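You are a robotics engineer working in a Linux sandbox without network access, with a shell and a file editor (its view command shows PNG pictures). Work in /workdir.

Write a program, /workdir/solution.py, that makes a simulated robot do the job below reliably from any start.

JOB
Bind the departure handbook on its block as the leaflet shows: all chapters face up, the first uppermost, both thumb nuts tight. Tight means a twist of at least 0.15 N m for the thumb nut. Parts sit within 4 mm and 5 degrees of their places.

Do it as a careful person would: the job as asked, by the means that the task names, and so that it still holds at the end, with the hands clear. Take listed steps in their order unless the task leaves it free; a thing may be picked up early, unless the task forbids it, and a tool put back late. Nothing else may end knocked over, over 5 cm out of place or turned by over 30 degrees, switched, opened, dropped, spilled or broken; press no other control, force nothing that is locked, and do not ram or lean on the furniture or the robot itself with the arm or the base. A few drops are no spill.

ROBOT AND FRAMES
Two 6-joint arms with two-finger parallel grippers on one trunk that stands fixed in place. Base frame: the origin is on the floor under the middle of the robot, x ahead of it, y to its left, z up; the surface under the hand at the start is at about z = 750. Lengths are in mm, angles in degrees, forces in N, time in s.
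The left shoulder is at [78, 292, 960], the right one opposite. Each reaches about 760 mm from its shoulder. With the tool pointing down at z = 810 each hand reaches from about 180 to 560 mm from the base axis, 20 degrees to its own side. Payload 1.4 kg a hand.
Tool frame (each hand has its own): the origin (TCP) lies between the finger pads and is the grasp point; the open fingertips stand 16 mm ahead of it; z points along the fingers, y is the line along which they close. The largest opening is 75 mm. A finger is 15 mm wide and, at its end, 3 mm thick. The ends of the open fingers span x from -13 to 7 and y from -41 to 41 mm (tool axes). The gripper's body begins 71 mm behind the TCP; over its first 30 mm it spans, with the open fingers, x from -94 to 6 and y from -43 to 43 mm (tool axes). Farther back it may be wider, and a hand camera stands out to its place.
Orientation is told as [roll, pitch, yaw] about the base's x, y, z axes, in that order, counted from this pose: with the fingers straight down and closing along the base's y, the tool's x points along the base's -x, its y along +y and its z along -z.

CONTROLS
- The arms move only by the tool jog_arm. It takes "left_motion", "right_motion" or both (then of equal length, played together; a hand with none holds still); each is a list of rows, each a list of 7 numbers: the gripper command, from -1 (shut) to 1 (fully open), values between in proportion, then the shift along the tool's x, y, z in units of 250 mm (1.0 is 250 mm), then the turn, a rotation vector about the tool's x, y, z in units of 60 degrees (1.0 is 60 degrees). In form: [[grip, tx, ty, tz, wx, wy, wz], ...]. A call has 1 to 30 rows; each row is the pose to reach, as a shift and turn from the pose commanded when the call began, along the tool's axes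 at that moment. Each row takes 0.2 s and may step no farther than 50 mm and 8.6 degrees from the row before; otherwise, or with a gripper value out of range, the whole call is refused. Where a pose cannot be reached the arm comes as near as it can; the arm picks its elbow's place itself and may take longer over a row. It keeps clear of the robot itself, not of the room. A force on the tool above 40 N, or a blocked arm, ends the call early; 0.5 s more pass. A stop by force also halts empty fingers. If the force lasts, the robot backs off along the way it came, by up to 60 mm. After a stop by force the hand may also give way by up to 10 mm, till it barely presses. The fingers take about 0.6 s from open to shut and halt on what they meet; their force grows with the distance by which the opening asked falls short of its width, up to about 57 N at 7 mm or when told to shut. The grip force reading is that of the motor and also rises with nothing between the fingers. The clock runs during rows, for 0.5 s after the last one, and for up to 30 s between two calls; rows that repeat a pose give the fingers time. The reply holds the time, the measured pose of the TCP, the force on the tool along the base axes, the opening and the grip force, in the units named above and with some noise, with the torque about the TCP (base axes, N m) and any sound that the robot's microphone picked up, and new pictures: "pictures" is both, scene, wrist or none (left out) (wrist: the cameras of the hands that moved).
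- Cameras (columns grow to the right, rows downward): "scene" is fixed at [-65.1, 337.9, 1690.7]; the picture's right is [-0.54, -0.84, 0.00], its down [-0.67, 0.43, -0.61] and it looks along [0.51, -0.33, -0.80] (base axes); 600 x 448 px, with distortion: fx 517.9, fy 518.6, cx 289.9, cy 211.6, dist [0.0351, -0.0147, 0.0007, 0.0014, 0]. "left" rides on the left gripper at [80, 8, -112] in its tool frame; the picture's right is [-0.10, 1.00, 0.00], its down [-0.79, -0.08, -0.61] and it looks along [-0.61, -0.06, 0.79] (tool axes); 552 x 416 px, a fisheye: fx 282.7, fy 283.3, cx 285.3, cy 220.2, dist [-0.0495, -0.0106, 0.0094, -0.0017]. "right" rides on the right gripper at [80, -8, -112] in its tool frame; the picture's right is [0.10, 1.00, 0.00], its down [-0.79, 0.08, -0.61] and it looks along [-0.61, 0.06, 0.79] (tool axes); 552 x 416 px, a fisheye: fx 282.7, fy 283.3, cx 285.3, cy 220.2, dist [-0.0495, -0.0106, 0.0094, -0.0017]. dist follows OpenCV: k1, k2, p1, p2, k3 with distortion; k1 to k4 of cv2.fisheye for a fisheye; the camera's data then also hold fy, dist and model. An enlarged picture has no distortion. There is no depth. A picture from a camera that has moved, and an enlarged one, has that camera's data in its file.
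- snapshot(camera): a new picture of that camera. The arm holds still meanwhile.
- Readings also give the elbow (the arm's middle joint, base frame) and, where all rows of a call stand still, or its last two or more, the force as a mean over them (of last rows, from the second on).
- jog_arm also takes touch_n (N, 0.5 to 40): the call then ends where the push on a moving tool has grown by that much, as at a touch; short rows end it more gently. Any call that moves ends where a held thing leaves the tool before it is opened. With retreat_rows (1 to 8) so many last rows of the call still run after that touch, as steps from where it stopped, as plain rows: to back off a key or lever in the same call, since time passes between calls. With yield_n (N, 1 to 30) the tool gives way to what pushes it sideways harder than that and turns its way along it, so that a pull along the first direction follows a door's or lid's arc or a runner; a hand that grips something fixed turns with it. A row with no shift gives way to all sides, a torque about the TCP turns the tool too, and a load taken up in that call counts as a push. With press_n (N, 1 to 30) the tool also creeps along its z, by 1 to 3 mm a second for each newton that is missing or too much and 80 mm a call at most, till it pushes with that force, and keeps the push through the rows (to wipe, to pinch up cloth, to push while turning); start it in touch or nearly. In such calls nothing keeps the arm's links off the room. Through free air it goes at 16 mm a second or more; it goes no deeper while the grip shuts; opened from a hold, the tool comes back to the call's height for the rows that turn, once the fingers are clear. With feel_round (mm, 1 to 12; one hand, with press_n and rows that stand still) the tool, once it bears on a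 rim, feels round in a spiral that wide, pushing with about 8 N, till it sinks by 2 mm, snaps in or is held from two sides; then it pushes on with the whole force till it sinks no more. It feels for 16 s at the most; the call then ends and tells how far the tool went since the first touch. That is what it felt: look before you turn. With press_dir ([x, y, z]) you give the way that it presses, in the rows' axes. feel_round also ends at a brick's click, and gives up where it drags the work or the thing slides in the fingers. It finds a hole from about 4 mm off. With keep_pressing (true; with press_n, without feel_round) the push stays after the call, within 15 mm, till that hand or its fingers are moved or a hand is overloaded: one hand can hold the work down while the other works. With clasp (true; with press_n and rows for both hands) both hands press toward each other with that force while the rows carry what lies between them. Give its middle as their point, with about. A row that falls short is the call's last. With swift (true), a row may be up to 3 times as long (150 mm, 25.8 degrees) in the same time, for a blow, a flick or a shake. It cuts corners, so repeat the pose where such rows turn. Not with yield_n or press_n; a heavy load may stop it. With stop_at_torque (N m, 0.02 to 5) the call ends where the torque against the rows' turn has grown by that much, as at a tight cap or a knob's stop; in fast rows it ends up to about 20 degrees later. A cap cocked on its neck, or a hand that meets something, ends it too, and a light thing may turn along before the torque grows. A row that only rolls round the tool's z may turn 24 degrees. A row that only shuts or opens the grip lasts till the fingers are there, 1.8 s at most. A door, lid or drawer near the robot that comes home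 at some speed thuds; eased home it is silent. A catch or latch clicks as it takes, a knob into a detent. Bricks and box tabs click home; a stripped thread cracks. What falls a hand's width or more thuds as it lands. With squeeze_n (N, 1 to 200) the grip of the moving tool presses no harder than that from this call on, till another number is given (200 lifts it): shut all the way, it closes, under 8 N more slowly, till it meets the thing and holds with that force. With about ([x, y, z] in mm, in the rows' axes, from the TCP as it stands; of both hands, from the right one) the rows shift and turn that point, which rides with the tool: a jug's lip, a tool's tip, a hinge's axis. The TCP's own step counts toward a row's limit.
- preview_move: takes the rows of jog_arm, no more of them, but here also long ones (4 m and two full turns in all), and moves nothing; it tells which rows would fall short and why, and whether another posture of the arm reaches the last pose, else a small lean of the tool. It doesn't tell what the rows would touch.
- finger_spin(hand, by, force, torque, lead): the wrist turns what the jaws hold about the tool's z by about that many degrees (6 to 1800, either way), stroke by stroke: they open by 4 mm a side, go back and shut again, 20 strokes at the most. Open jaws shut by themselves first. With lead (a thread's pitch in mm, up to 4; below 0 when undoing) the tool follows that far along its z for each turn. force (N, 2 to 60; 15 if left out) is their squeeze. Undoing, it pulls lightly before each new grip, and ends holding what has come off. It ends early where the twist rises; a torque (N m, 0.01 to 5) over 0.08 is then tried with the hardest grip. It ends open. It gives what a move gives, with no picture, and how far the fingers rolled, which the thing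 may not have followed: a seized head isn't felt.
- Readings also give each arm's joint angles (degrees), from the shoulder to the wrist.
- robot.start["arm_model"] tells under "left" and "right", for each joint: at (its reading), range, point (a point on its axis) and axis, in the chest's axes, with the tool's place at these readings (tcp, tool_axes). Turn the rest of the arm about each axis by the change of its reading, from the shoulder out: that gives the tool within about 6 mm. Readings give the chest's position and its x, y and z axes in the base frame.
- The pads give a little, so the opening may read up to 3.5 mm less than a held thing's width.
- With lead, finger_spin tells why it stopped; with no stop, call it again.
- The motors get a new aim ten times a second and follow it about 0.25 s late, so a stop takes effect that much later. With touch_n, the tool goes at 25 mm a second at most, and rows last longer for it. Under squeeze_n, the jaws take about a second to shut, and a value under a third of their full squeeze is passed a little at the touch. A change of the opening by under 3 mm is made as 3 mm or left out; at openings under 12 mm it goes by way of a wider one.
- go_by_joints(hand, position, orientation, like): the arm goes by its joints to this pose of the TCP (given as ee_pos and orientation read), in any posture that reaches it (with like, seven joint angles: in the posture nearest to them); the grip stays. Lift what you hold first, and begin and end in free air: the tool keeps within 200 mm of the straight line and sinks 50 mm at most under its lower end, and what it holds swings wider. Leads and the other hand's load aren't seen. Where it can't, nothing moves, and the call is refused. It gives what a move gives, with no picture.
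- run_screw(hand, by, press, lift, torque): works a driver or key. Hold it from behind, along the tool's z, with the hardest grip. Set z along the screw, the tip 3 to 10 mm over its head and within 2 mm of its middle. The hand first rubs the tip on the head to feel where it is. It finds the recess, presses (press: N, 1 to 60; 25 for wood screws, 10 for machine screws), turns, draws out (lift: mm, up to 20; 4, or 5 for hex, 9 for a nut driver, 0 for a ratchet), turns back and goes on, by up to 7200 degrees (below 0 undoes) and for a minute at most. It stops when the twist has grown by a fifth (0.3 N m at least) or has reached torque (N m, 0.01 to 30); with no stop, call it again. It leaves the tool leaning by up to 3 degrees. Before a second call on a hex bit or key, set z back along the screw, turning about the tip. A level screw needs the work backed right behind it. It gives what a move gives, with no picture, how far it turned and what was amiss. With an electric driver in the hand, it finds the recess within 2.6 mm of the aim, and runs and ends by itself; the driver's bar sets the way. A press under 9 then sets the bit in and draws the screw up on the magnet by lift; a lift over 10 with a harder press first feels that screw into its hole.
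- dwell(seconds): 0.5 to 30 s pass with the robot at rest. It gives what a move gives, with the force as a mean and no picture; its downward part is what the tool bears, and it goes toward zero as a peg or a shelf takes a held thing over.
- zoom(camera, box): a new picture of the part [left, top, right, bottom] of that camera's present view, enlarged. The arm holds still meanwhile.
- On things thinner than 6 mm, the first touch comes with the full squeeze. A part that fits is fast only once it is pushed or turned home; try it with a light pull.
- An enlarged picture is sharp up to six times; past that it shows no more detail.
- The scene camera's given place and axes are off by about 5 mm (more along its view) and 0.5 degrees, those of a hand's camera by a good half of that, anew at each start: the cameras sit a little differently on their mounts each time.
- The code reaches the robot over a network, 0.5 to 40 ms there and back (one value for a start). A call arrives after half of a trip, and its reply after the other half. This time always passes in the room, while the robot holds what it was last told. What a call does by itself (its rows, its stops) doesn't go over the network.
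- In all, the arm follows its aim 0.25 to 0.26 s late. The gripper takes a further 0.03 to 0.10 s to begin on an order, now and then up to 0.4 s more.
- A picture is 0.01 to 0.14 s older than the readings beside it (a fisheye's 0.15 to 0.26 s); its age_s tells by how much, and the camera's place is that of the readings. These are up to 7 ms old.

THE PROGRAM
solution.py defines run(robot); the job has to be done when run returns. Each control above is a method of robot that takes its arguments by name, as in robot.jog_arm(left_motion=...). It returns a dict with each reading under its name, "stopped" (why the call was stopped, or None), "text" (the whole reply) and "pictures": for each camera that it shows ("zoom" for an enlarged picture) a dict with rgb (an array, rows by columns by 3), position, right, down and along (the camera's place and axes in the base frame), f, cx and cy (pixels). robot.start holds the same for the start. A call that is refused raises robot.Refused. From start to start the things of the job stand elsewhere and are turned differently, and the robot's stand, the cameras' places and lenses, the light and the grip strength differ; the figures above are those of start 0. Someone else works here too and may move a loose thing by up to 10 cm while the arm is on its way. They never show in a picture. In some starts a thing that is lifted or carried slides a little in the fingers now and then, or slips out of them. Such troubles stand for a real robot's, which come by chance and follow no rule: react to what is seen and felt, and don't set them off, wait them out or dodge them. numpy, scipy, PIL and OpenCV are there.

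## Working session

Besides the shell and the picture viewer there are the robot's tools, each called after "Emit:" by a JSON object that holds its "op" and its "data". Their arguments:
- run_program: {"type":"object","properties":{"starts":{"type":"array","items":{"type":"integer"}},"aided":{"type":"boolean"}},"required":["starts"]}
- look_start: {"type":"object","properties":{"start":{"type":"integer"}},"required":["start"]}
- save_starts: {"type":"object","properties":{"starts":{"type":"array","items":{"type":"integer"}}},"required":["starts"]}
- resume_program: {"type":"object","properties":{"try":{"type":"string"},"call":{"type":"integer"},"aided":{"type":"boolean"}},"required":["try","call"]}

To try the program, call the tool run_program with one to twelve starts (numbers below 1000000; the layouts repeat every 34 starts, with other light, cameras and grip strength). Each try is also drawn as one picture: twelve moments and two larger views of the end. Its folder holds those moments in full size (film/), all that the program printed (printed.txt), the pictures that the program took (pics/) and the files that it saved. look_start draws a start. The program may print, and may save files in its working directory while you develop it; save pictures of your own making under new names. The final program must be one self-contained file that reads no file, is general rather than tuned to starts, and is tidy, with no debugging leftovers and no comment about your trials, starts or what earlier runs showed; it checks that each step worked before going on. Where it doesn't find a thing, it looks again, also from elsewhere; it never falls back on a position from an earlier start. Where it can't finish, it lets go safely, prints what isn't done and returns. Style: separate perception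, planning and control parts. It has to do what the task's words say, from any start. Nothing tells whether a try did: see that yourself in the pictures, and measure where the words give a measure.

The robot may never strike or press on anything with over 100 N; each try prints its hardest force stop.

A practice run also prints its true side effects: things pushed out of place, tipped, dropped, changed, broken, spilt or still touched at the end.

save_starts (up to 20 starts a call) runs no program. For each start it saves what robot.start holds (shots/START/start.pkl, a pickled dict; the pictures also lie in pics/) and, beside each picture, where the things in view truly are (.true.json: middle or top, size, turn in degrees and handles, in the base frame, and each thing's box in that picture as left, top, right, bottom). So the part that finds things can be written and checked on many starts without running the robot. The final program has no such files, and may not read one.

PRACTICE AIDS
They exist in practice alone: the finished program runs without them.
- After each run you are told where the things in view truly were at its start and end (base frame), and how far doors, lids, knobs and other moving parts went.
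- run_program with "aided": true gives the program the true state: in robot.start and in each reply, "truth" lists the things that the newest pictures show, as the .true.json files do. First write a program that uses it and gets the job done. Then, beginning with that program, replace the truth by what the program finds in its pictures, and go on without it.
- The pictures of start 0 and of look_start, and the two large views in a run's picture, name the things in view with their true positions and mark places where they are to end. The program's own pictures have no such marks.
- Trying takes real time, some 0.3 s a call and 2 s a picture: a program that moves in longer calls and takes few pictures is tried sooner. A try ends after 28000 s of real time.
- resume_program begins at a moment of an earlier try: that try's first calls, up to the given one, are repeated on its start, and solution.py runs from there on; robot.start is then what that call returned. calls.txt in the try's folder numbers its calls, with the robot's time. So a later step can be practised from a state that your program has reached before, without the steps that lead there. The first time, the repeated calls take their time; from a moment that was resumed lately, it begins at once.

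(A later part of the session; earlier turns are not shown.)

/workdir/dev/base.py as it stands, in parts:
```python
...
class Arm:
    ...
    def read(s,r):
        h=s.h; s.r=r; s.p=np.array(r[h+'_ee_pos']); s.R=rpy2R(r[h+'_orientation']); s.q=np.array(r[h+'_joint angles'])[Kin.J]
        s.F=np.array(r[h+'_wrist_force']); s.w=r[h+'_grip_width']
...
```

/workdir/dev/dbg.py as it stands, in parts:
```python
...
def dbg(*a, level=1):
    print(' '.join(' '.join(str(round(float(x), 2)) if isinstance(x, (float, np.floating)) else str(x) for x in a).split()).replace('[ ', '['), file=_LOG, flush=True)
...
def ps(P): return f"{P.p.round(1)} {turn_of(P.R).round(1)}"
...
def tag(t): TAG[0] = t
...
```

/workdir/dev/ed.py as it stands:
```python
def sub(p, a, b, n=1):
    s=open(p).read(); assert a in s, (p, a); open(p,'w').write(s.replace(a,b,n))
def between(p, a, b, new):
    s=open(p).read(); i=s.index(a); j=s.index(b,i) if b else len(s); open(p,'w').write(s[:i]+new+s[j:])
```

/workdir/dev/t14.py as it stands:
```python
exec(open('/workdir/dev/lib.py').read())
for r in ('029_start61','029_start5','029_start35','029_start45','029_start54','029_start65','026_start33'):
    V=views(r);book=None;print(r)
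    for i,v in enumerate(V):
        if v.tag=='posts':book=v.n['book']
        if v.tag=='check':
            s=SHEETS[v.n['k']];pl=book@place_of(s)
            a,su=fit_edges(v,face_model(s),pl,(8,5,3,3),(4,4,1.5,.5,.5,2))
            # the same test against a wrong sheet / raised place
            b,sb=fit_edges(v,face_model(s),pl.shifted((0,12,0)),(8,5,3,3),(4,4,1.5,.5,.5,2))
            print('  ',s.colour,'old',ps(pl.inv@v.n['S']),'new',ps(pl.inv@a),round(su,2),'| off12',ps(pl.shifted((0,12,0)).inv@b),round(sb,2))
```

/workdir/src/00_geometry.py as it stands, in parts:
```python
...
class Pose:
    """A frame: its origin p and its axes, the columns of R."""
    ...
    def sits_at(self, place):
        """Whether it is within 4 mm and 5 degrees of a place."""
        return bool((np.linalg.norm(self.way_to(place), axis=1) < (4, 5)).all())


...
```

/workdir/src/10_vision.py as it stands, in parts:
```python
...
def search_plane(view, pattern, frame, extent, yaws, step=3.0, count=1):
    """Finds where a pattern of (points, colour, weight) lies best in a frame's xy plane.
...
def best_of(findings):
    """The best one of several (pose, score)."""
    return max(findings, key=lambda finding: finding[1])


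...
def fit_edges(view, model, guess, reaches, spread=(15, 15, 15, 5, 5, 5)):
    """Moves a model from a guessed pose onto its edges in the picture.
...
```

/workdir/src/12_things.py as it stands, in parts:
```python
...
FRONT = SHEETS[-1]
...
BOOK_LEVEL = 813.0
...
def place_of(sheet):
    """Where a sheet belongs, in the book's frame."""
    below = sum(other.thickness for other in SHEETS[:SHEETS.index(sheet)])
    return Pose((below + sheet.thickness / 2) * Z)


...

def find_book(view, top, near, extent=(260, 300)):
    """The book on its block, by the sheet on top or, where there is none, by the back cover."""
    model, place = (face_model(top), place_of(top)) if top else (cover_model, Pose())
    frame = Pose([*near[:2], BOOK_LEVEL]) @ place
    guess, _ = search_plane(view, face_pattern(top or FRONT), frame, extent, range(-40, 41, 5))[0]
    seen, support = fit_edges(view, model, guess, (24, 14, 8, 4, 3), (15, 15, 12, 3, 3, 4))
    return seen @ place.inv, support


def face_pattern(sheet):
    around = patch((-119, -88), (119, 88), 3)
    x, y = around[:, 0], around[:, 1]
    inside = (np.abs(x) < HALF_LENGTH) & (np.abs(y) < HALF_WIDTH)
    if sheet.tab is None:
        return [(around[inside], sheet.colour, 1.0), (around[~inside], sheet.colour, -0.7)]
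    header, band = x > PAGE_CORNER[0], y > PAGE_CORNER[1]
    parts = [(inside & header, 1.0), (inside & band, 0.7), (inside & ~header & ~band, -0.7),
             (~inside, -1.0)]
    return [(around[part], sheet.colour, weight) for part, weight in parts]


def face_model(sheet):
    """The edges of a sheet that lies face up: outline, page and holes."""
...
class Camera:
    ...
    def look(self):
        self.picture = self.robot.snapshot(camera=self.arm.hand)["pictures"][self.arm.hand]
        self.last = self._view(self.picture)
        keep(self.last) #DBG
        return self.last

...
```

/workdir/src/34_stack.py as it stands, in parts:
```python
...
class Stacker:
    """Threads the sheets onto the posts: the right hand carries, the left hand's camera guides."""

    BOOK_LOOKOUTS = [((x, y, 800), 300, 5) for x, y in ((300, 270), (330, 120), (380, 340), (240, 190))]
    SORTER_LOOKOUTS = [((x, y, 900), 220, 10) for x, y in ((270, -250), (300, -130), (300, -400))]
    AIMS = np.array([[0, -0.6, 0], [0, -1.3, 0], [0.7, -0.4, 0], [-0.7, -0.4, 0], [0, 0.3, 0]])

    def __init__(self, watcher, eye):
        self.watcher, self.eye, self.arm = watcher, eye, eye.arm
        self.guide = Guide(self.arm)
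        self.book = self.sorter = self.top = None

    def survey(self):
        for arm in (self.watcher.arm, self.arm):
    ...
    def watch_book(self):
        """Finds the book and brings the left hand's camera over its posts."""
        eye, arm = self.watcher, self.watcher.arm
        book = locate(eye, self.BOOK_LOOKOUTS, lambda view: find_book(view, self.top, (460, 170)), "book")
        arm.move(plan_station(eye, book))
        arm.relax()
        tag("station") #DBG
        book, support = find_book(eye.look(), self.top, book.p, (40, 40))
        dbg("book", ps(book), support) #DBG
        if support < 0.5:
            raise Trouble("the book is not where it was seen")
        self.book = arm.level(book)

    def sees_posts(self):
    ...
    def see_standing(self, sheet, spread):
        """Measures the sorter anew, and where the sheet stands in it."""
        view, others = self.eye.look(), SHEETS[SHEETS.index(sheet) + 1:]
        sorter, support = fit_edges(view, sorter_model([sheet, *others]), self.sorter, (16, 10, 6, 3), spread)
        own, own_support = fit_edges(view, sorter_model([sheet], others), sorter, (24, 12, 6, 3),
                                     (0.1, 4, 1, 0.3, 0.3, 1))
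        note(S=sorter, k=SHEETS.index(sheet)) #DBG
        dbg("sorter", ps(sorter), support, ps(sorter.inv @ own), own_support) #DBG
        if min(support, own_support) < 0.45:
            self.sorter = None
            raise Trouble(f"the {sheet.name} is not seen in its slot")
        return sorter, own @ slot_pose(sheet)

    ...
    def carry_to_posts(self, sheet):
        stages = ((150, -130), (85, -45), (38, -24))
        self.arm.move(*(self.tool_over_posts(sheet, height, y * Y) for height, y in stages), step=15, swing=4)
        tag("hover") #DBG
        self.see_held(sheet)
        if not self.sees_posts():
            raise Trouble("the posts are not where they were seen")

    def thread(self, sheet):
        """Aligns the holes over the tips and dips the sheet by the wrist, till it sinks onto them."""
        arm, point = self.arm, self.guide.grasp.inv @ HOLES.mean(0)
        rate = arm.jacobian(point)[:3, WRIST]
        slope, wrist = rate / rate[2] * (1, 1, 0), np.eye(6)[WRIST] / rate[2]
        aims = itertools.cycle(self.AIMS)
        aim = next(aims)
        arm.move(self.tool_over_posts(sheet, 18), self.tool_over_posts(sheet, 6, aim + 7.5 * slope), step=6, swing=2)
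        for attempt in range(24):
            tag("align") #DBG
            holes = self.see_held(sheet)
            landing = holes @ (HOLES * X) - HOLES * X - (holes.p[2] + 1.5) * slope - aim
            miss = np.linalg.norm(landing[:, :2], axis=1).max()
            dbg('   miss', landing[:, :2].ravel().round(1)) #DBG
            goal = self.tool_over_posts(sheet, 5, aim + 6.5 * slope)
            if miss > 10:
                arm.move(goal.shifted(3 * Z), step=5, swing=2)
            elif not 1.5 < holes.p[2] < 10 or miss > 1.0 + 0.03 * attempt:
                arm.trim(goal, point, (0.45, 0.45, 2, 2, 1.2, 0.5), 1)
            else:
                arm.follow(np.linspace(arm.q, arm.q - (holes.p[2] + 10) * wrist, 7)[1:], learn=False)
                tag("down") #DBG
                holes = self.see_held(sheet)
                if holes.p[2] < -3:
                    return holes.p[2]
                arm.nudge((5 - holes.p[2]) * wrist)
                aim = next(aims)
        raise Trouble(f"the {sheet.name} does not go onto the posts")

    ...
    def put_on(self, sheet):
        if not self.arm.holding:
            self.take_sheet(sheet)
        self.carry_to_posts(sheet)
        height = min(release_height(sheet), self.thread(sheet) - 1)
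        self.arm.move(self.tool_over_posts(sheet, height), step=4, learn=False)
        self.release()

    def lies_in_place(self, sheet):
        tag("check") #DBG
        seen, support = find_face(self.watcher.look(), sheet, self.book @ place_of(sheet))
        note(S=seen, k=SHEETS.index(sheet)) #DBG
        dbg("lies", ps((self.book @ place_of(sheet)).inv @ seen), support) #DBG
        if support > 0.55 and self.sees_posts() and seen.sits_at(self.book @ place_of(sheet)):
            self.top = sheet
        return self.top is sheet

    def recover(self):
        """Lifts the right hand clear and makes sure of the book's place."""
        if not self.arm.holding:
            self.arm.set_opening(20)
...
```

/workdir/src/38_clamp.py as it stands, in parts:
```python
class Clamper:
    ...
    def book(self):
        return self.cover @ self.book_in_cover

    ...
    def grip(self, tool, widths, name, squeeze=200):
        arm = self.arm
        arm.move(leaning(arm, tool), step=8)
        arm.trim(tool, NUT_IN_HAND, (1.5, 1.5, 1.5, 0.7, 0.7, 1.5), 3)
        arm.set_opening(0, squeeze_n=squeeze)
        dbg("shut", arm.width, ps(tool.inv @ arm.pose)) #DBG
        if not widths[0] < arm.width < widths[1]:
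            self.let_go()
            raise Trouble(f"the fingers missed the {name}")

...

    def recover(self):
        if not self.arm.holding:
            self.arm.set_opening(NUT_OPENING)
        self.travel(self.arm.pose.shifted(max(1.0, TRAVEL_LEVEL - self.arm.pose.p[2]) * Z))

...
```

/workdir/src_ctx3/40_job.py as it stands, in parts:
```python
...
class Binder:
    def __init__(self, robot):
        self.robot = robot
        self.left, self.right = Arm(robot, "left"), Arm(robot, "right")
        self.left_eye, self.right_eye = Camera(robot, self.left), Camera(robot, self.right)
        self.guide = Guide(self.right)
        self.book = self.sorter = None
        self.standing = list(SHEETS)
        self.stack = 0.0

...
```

```bash
cd /workdir && sed -i "s/if v.tag=='posts':book/if v.tag=='posts' and 'book' in v.n:book/; s/if v.tag=='check':/if v.tag=='check' and 'k' in v.n:/" dev/t14.py && python3 dev/t14.py | cut -c1-170
```

```text
029_start61
   pink old [-2.7  2.3 11.5] [-1.1  4.9 -0.5] new [-2.  -1.7  0.5] [-0.9  0.1 -0.4] 0.85 | off12 [-0.9  0.4 -0.5] [-0.1  0.  -0.2] 0.34
   pink old [-2.2  2.9 11.4] [-1.1  4.9 -0.8] new [-1.4  1.3 -0.2] [-0.2  0.1 -0.3] 0.73 | off12 [-0.5  0.7 -0.4] [-0.1  0.1 -0.5] 0.35
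   pink old [-2.3  2.8 11.7] [-1.3  4.9 -1. ] new [-1.5 -1.   0.7] [-0.8  0.2 -0.7] 0.87 | off12 [-0.5 -0.4 -0.1] [-0.1  0.1 -0.5] 0.34
   pink old [-2.3  3.  11.2] [-1.1  4.9 -0.8] new [-1.6 -1.   0.5] [-0.8  0.2 -0.7] 0.86 | off12 [-0.5 -0.4 -0.6] [-0.1  0.1 -0.5] 0.34
   pink old [-2.2  3.1 12.4] [-1.2  5.1 -0.7] new [-1.4 -1.   0.6] [-0.8  0.1 -0.6] 0.86 | off12 [-0.4  1.1 -0.2] [-0.2 -0.  -0.4] 0.35
029_start5
   pink old [-2.1  2.4 11.8] [ 0.5  4.7 -0.5] new [-1.1 -1.4  0.5] [-0.   0.1 -0.5] 0.88 | off12 [-1.1  0.8 -0. ] [ 0.2  0.  -0.5] 0.37
   pink old [-2.1  2.5 11.1] [ 0.7  4.3 -0.2] new [-1.2 -1.2  1.1] [ 0.   0.1 -0.3] 0.87 | off12 [-1.1  0.6  0.1] [ 0.2 -0.1 -0.4] 0.37
   pink old [-1.4 -0.5  2.9] [-0.5  0.8 -0.7] new [-1.3 -1.1  1.2] [ 0.1  0.1 -0.3] 0.87 | off12 [-1.2  0.2  0.6] [ 0.2 -0.  -0.3] 0.38
   purple old [-1.8 -0.6 -0.2] [-0.1  0.6 -1. ] new [-1.9 -0.6 -0.2] [-0.1  0.4 -1. ] 0.99 | off12 [-1.8  1.  -0.6] [ 0.1  0.3 -0.9] 0.36
   teal old [-2.  -0.7 -1.2] [-0.1  0.4 -1.2] new [-2.1 -0.7 -1.2] [ 0.   0.3 -1.2] 0.99 | off12 [-1.9  2.1 -0.8] [ 0.2  0.4 -1. ] 0.36
   green old [-1.7 -1.  -0.2] [ 0.3  0.3 -0.7] new [-1.7 -1.  -0.4] [ 0.2  0.2 -0.7] 0.96 | off12 [-1.7  1.6  0. ] [ 0.3  0.2 -0.6] 0.34
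   yellow old [-1.5 -1.1 -0.6] [ 0.   0.1 -0.5] new [-1.5 -1.1 -0.6] [ 0.1  0.1 -0.5] 0.98 | off12 [-1.5  0.4 -0.3] [ 0.1  0.2 -0.5] 0.37
   orange old [-1.8 -0.2  0.4] [-0.1  0.3 -0.9] new [-1.8 -0.2  0.2] [-0.1  0.2 -0.9] 0.94 | off12 [-1.8 -1.8  0.2] [-0.2  0.1 -0.8] 0.33
   red old [-1.8 -0.6 -0.1] [-0.2  0.4 -1. ] new [-1.8 -0.6 -0.2] [-0.1  0.4 -1. ] 0.91 | off12 [-1.7 -1.  -0.5] [ 0.1  0.3 -0.8] 0.32
   navy old [-2.3 -0.8 -0.4] [ 0.2 -0.1 -0.9] new [-2.2 -0.7 -0.4] [ 0.2 -0.1 -1. ] 0.85 | off12 [-2.   1.9 -0.3] [ 0.1  0.1 -1. ] 0.36
029_start35
   pink old [-2.5 -1.1  0.4] [-0.9  0.1 -1.4] new [-2.4 -1.   0.1] [-0.5  0.  -1.4] 0.88 | off12 [-2.1  0.2 -0.6] [ 0.1  0.1 -1.3] 0.34
   purple old [-1.9 -0.4 -0.1] [-0.2  0.5 -1.1] new [-2.  -0.4 -0.2] [-0.2  0.3 -1.1] 0.98 | off12 [-1.8  2.3 -0.7] [ 0.1  0.3 -1. ] 0.34
   teal old [-1.5 -0.7 -0.8] [-0.2  0.6 -1. ] new [-1.6 -0.7 -0.9] [-0.1  0.4 -1. ] 0.96 | off12 [-1.4  0.7 -1.4] [ 0.1  0.4 -0.9] 0.3
   green old [-1.6 -0.5 -0.9] [ 0.6 -0.5 -0.8] new [-1.6 -0.5 -0.6] [ 0.4 -0.2 -0.9] 0.94 | off12 [-1.7  1.8 -0. ] [-0.  -0.4 -0.9] 0.29
   yellow old [-1.5 -0.9 -1.1] [-0.1 -0.  -0.8] new [-1.5 -0.9 -1.1] [-0.1  0.  -0.8] 0.96 | off12 [-1.6  1.3 -0.6] [-0.3  0.  -0.7] 0.36
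   orange old [-1.7 -0.4  0.8] [-0.2  0.5 -1.1] new [-1.7 -0.4  0.6] [-0.1  0.3 -1. ] 0.91 | off12 [-1.7 -1.6  0.1] [ 0.1  0.2 -0.9] 0.32
   red old [-1.2 -0.8  0.3] [-0.1  0.4 -0.5] new [-1.2 -0.8  0.1] [-0.   0.3 -0.5] 0.83 | off12 [-1.2 -0.8  0. ] [ 0.1  0.3 -0.3] 0.32
   navy old [-2.1 -0.5 -0.2] [ 0.2 -0.2 -1. ] new [-2.1 -0.5 -0.2] [ 0.2 -0.2 -1.1] 0.88 | off12 [-1.9  0.  -0.1] [ 0.1  0.  -1.1] 0.34
029_start45
   pink old [-1.8 -0.8  2.2] [-1.7  1.4 -0.9] new [-1.6  0.4 -0.1] [-0.2  0.2 -0.2] 0.78 | off12 [-1.5  0.5 -0.7] [ 0.   0.2 -0.2] 0.35
   purple old [-1.6 -0.2  0.2] [-0.4  0.7 -1. ] new [-1.6 -0.2  0. ] [-0.2  0.4 -0.9] 0.95 | off12 [-1.5 -1.2 -0.5] [ 0.1  0.4 -0.7] 0.33
   teal old [-1.4 -1.4 -1.2] [-0.2  0.7 -0.8] new [-1.4 -1.3 -1.2] [-0.1  0.5 -0.8] 0.97 | off12 [-1.3  1.6 -1.2] [ 0.2  0.5 -0.6] 0.33
   green old [-1.1 -1.8 -1.6] [-0.3  0.6 -0.6] new [-1.2 -1.6 -1.3] [-0.1  0.4 -0.6] 0.87 | off12 [-1.1  2.3 -1.3] [ 0.1  0.4 -0.4] 0.26
   yellow old [0. 0. 0.] [0. 0. 0.] new [0. 0. 0.] [0. 0. 0.] 0.0 | off12 [0. 0. 0.] [0. 0. 0.] 0.0
   yellow old [-1.2 -1.2 -0.9] [ 0.1  0.  -0.5] new [-1.2 -1.2 -0.9] [ 0.1  0.  -0.5] 0.98 | off12 [-1.2  0.1 -0.5] [ 0.1  0.1 -0.5] 0.34
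   orange old [-1.6 -0.4  1. ] [-0.3  0.2 -0.5] new [-1.5 -0.4  0.9] [-0.2  0.1 -0.5] 0.93 | off12 [-1.5 -1.4  0.6] [-0.2 -0.  -0.4] 0.33
   red old [-1.7 -0.5  1.2] [-0.3  0.6 -1. ] new [-1.6 -0.6  0.8] [-0.1  0.4 -0.9] 0.88 | off12 [-1.5 -0.6  0.5] [ 0.2  0.3 -0.8] 0.33
   navy old [-2.3 -0.6  0. ] [ 0.3 -0.1 -0.9] new [-2.2 -0.5  0. ] [ 0.2 -0.  -1. ] 0.78 | off12 [-2.   0.   0.1] [ 0.1  0.  -1. ] 0.34
029_start54
   pink old [-2.6 -0.7  1.5] [-0.6  0.7 -1.4] new [-2.4 -1.   0.5] [-0.3  0.1 -1.3] 0.9 | off12 [-2.1  0.9 -0.4] [ 0.2  0.1 -1.2] 0.34
   purple old [0. 0. 0.] [0. 0. 0.] new [0. 0. 0.] [0. 0. 0.] 0.0 | off12 [0. 0. 0.] [0. 0. 0.] 0.0
   purple old [-2.1 -0.4 -0.3] [ 0.   0.3 -1.4] new [-2.1 -0.4 -0.4] [ 0.   0.2 -1.3] 0.98 | off12 [-1.9  3.  -0.5] [ 0.1  0.2 -1.2] 0.33
   teal old [-1.3 -0.3 -0.2] [ 0.3  0.1 -0.8] new [-1.3 -0.4 -0.3] [ 0.2  0.1 -0.8] 0.94 | off12 [-1.2  2.5 -0.4] [ 0.2  0.1 -0.9] 0.31
   green old [-0.8 -0.3 -1.6] [ 0.3 -0.5 -0.3] new [-0.8 -0.2 -1.2] [ 0.2 -0.2 -0.3] 0.96 | off12 [-1.1  2.4 -0.4] [-0.3 -0.1 -0.4] 0.34
   yellow old [-1.2 -1.1 -1.3] [ 0.1  0.1 -0.6] new [-1.2 -1.1 -1.2] [ 0.1  0.1 -0.6] 0.98 | off12 [-1.3  1.2 -0.9] [ 0.   0.3 -0.7] 0.35
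   orange old [-2.  -0.2  1.3] [-0.   0.6 -1. ] new [-1.9 -0.3  0.8] [ 0.   0.4 -1. ] 0.95 | off12 [-1.7  1.1  0.1] [ 0.1  0.2 -0.9] 0.32
   red old [-1.6 -0.8  0.7] [ 0.   0.2 -1. ] new [-1.6 -0.8  0.6] [ 0.1  0.2 -1. ] 0.86 | off12 [-1.5  2.   0.3] [ 0.2  0.1 -0.9] 0.33
   navy old [0. 0. 0.] [0. 0. 0.] new [0. 0. 0.] [0. 0. 0.] 0.0 | off12 [0. 0. 0.] [0. 0. 0.] 0.0
   navy old [-2.2 -0.6 -0.5] [ 0.4 -0.3 -1.2] new [-2.2 -0.5 -0.5] [ 0.4 -0.2 -1.2] 0.91 | off12 [-2.  -0.4 -0.2] [ 0.2  0.  -1.3] 0.34
029_start65
   pink old [-2.1 -0.9  1.1] [-0.5  0.4 -1.5] new [-1.9 -1.1  0.3] [-0.3  0.  -1.4] 0.91 | off12 [-1.9  1.  -0.4] [ 0.  -0.1 -1.3] 0.34
   purple old [-1.  -1.4 -1.6] [-0.1 -0.5 -0.7] new [-1.2 -1.2 -1. ] [-0.  -0.2 -0.8] 0.94 | off12 [-1.6  1.5 -0.5] [-0.1 -0.  -0.8] 0.32
   teal old [-1.7 -0.8 -0.9] [ 0.9 -1.3 -0.8] new [-1.6 -0.9 -0.8] [ 0.3 -0.2 -1. ] 0.9 | off12 [-2.1  1.8  0.4] [ 0.3 -0.3 -1.2] 0.29
   green old [-1.5 -0.8 -1. ] [-0.2 -0.2 -0.7] new [-1.5 -0.7 -0.8] [-0.1 -0.  -0.8] 0.94 | off12 [-2.  -4.  -0.5] [-0.4 -0.  -0.7] 0.35
   yellow old [-1.7 -0.7 -0.5] [-0.2  0.3 -1. ] new [-1.7 -0.7 -0.6] [-0.1  0.3 -1. ] 0.99 | off12 [-1.9 -0.2 -0.7] [ 0.1  0.3 -0.9] 0.34
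   orange old [-1.9 -0.1  1.7] [-0.2  0.7 -1.2] new [-1.8 -0.4  1.1] [-0.1  0.3 -1.1] 0.89 | off12 [-2.  -2.1  0.5] [ 0.2  0.2 -0.9] 0.34
   red old [-1.8 -0.5  0.2] [-0.1  0.4 -1.1] new [-1.7 -0.6 -0. ] [-0.   0.3 -1.1] 0.89 | off12 [-2.   1.9 -0. ] [ 0.2  0.3 -1. ] 0.32
   navy old [-2.3 -0.5 -0.6] [ 0.1 -0.2 -1.2] new [-2.3 -0.5 -0.5] [ 0.1 -0.1 -1.2] 0.83 | off12 [-2.4  0.3 -0.3] [-0.   0.1 -1.2] 0.36
026_start33
   pink old [-1.3 -1.6 -1. ] [ 0.3  0.1 -0.2] new [-1.4 -1.6 -0.9] [ 0.2  0.1 -0.2] 0.88 | off12 [-0.7  1.2 -0.3] [ 0.1  0.3 -0.2] 0.37
   purple old [-1.9 -1.1 -0.4] [-0.5  0.2 -0.3] new [-1.9 -1.1 -0.5] [-0.4  0.  -0.3] 0.96 | off12 [-1.1  1.4 -0.3] [-0.1  0.2 -0.4] 0.35
   teal old [-1.7 -0.6  0.6] [-0.2  1.  -0.7] new [-1.7 -0.7 -0.2] [-0.2  0.5 -0.7] 0.99 | off12 [-0.9 -2.9 -0.3] [ 0.2  0.5 -0.6] 0.35
   green old [-1.8 -0.6 -0.2] [-0.5  0.7 -0.9] new [-1.8 -0.6 -0.2] [-0.2  0.4 -0.9] 0.97 | off12 [-0.9  1.7 -1. ] [ 0.2  0.3 -0.8] 0.36
   yellow old [-1.8 -0.4 -0.1] [-0.  -0.  -0.7] new [-1.7 -0.4 -0.1] [-0.  -0.  -0.8] 0.99 | off12 [-1.  -1.3  0.1] [-0.1 -0.  -0.7] 0.35
   orange old [-1.9  0.   2.2] [ 0.   0.2 -0.9] new [-1.9 -0.2  1.6] [ 0.   0.  -0.9] 0.84 | off12 [-1.1 -0.9  1.3] [ 0.1 -0.1 -0.8] 0.29
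   red old [-2.  -0.3  1. ] [-0.5  0.3 -1. ] new [-2.  -0.4  0.7] [-0.3  0.1 -1. ] 0.9 | off12 [-1.1  2.6  0.5] [-0.2  0.  -0.8] 0.34
   navy old [-2.2 -0.3  0.4] [ 0.2 -0.2 -0.9] new [-2.1 -0.3  0.4] [ 0.2 -0.1 -0.9] 0.9 | off12 [-1.2 -0.2  0.4] [-0.1  0.  -0.9] 0.36
```

```bash
cd /workdir && cp -r src src_ctx4 && python3 - <<'E'
exec(open('dev/ed.py').read())
p='src/34_stack.py'
sub(p,"[[0, -0.6, 0], [0, -1.3, 0], [0.7, -0.4, 0], [-0.7, -0.4, 0], [0, 0.3, 0]]","[[0.2, -0.4, 0], [0.2, -1.1, 0], [0.9, -0.3, 0], [-0.5, -0.3, 0], [0.2, 0.4, 0]]")
sub(p,"(holes.p[2] + 10) * wrist, 7)","(holes.p[2] + 13) * wrist, 8)")
sub(p,"if min(support, own_support) < 0.45:","if support < 0.45 or own_support < 0.3:")
between(p,"    def lies_in_place","    def recover",'''    def lies_in_place(self, sheet):
        tag("check") #DBG
        view = self.watcher.look()
        if self.sees_posts():
            place = self.book @ place_of(sheet)
            seen, support = fit_edges(view, face_model(sheet), place, (8, 5, 3, 3), (4, 4, 1.5, 0.5, 0.5, 2))
            dbg("lies", ps(place.inv @ seen), support) #DBG
            if support > 0.55 and seen.sits_at(place):
                self.tops = [sheet]
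        return self.tops == [sheet]

''')
sub(p,"        self.book = self.sorter = self.top = None\n","        self.book = self.sorter = None\n        self.tops = [None]    # the sheets that may lie uppermost on the book\n")
sub(p,"find_book(view, self.top, (460, 170))","find_book(view, self.tops, (460, 170))")
sub(p,"find_book(eye.look(), self.top, book.p","find_book(eye.look(), self.tops, book.p")
sub(p,"        self.carry_to_posts(sheet)\n","        self.tops = [self.tops[0], sheet]\n        self.carry_to_posts(sheet)\n")
p='src/12_things.py'
between(p,"def find_book","def face_pattern",'''def find_book(view, tops, near, extent=(260, 300)):
    """The book on its block, by one of the sheets that may lie on top; None is the back cover."""
    findings = []
    for top in tops:
        model, place = (face_model(top), place_of(top)) if top else (cover_model, Pose())
        frame = Pose([*near[:2], BOOK_LEVEL]) @ place
        guess, _ = search_plane(view, face_pattern(top or FRONT), frame, extent, range(-40, 41, 5))[0]
        seen, support = fit_edges(view, model, guess, (24, 14, 8, 4, 3), (15, 15, 12, 3, 3, 4))
        findings.append((seen @ place.inv, support))
    return best_of(findings)


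''')
p='src/38_clamp.py'
sub(p,"(1.5, 1.5, 1.5, 0.7, 0.7, 1.5), 3)","(1.5, 1.5, 1.5, 0.9, 0.9, 2), 6)")
E
./build.sh
```

```text
1875 solution.py
```

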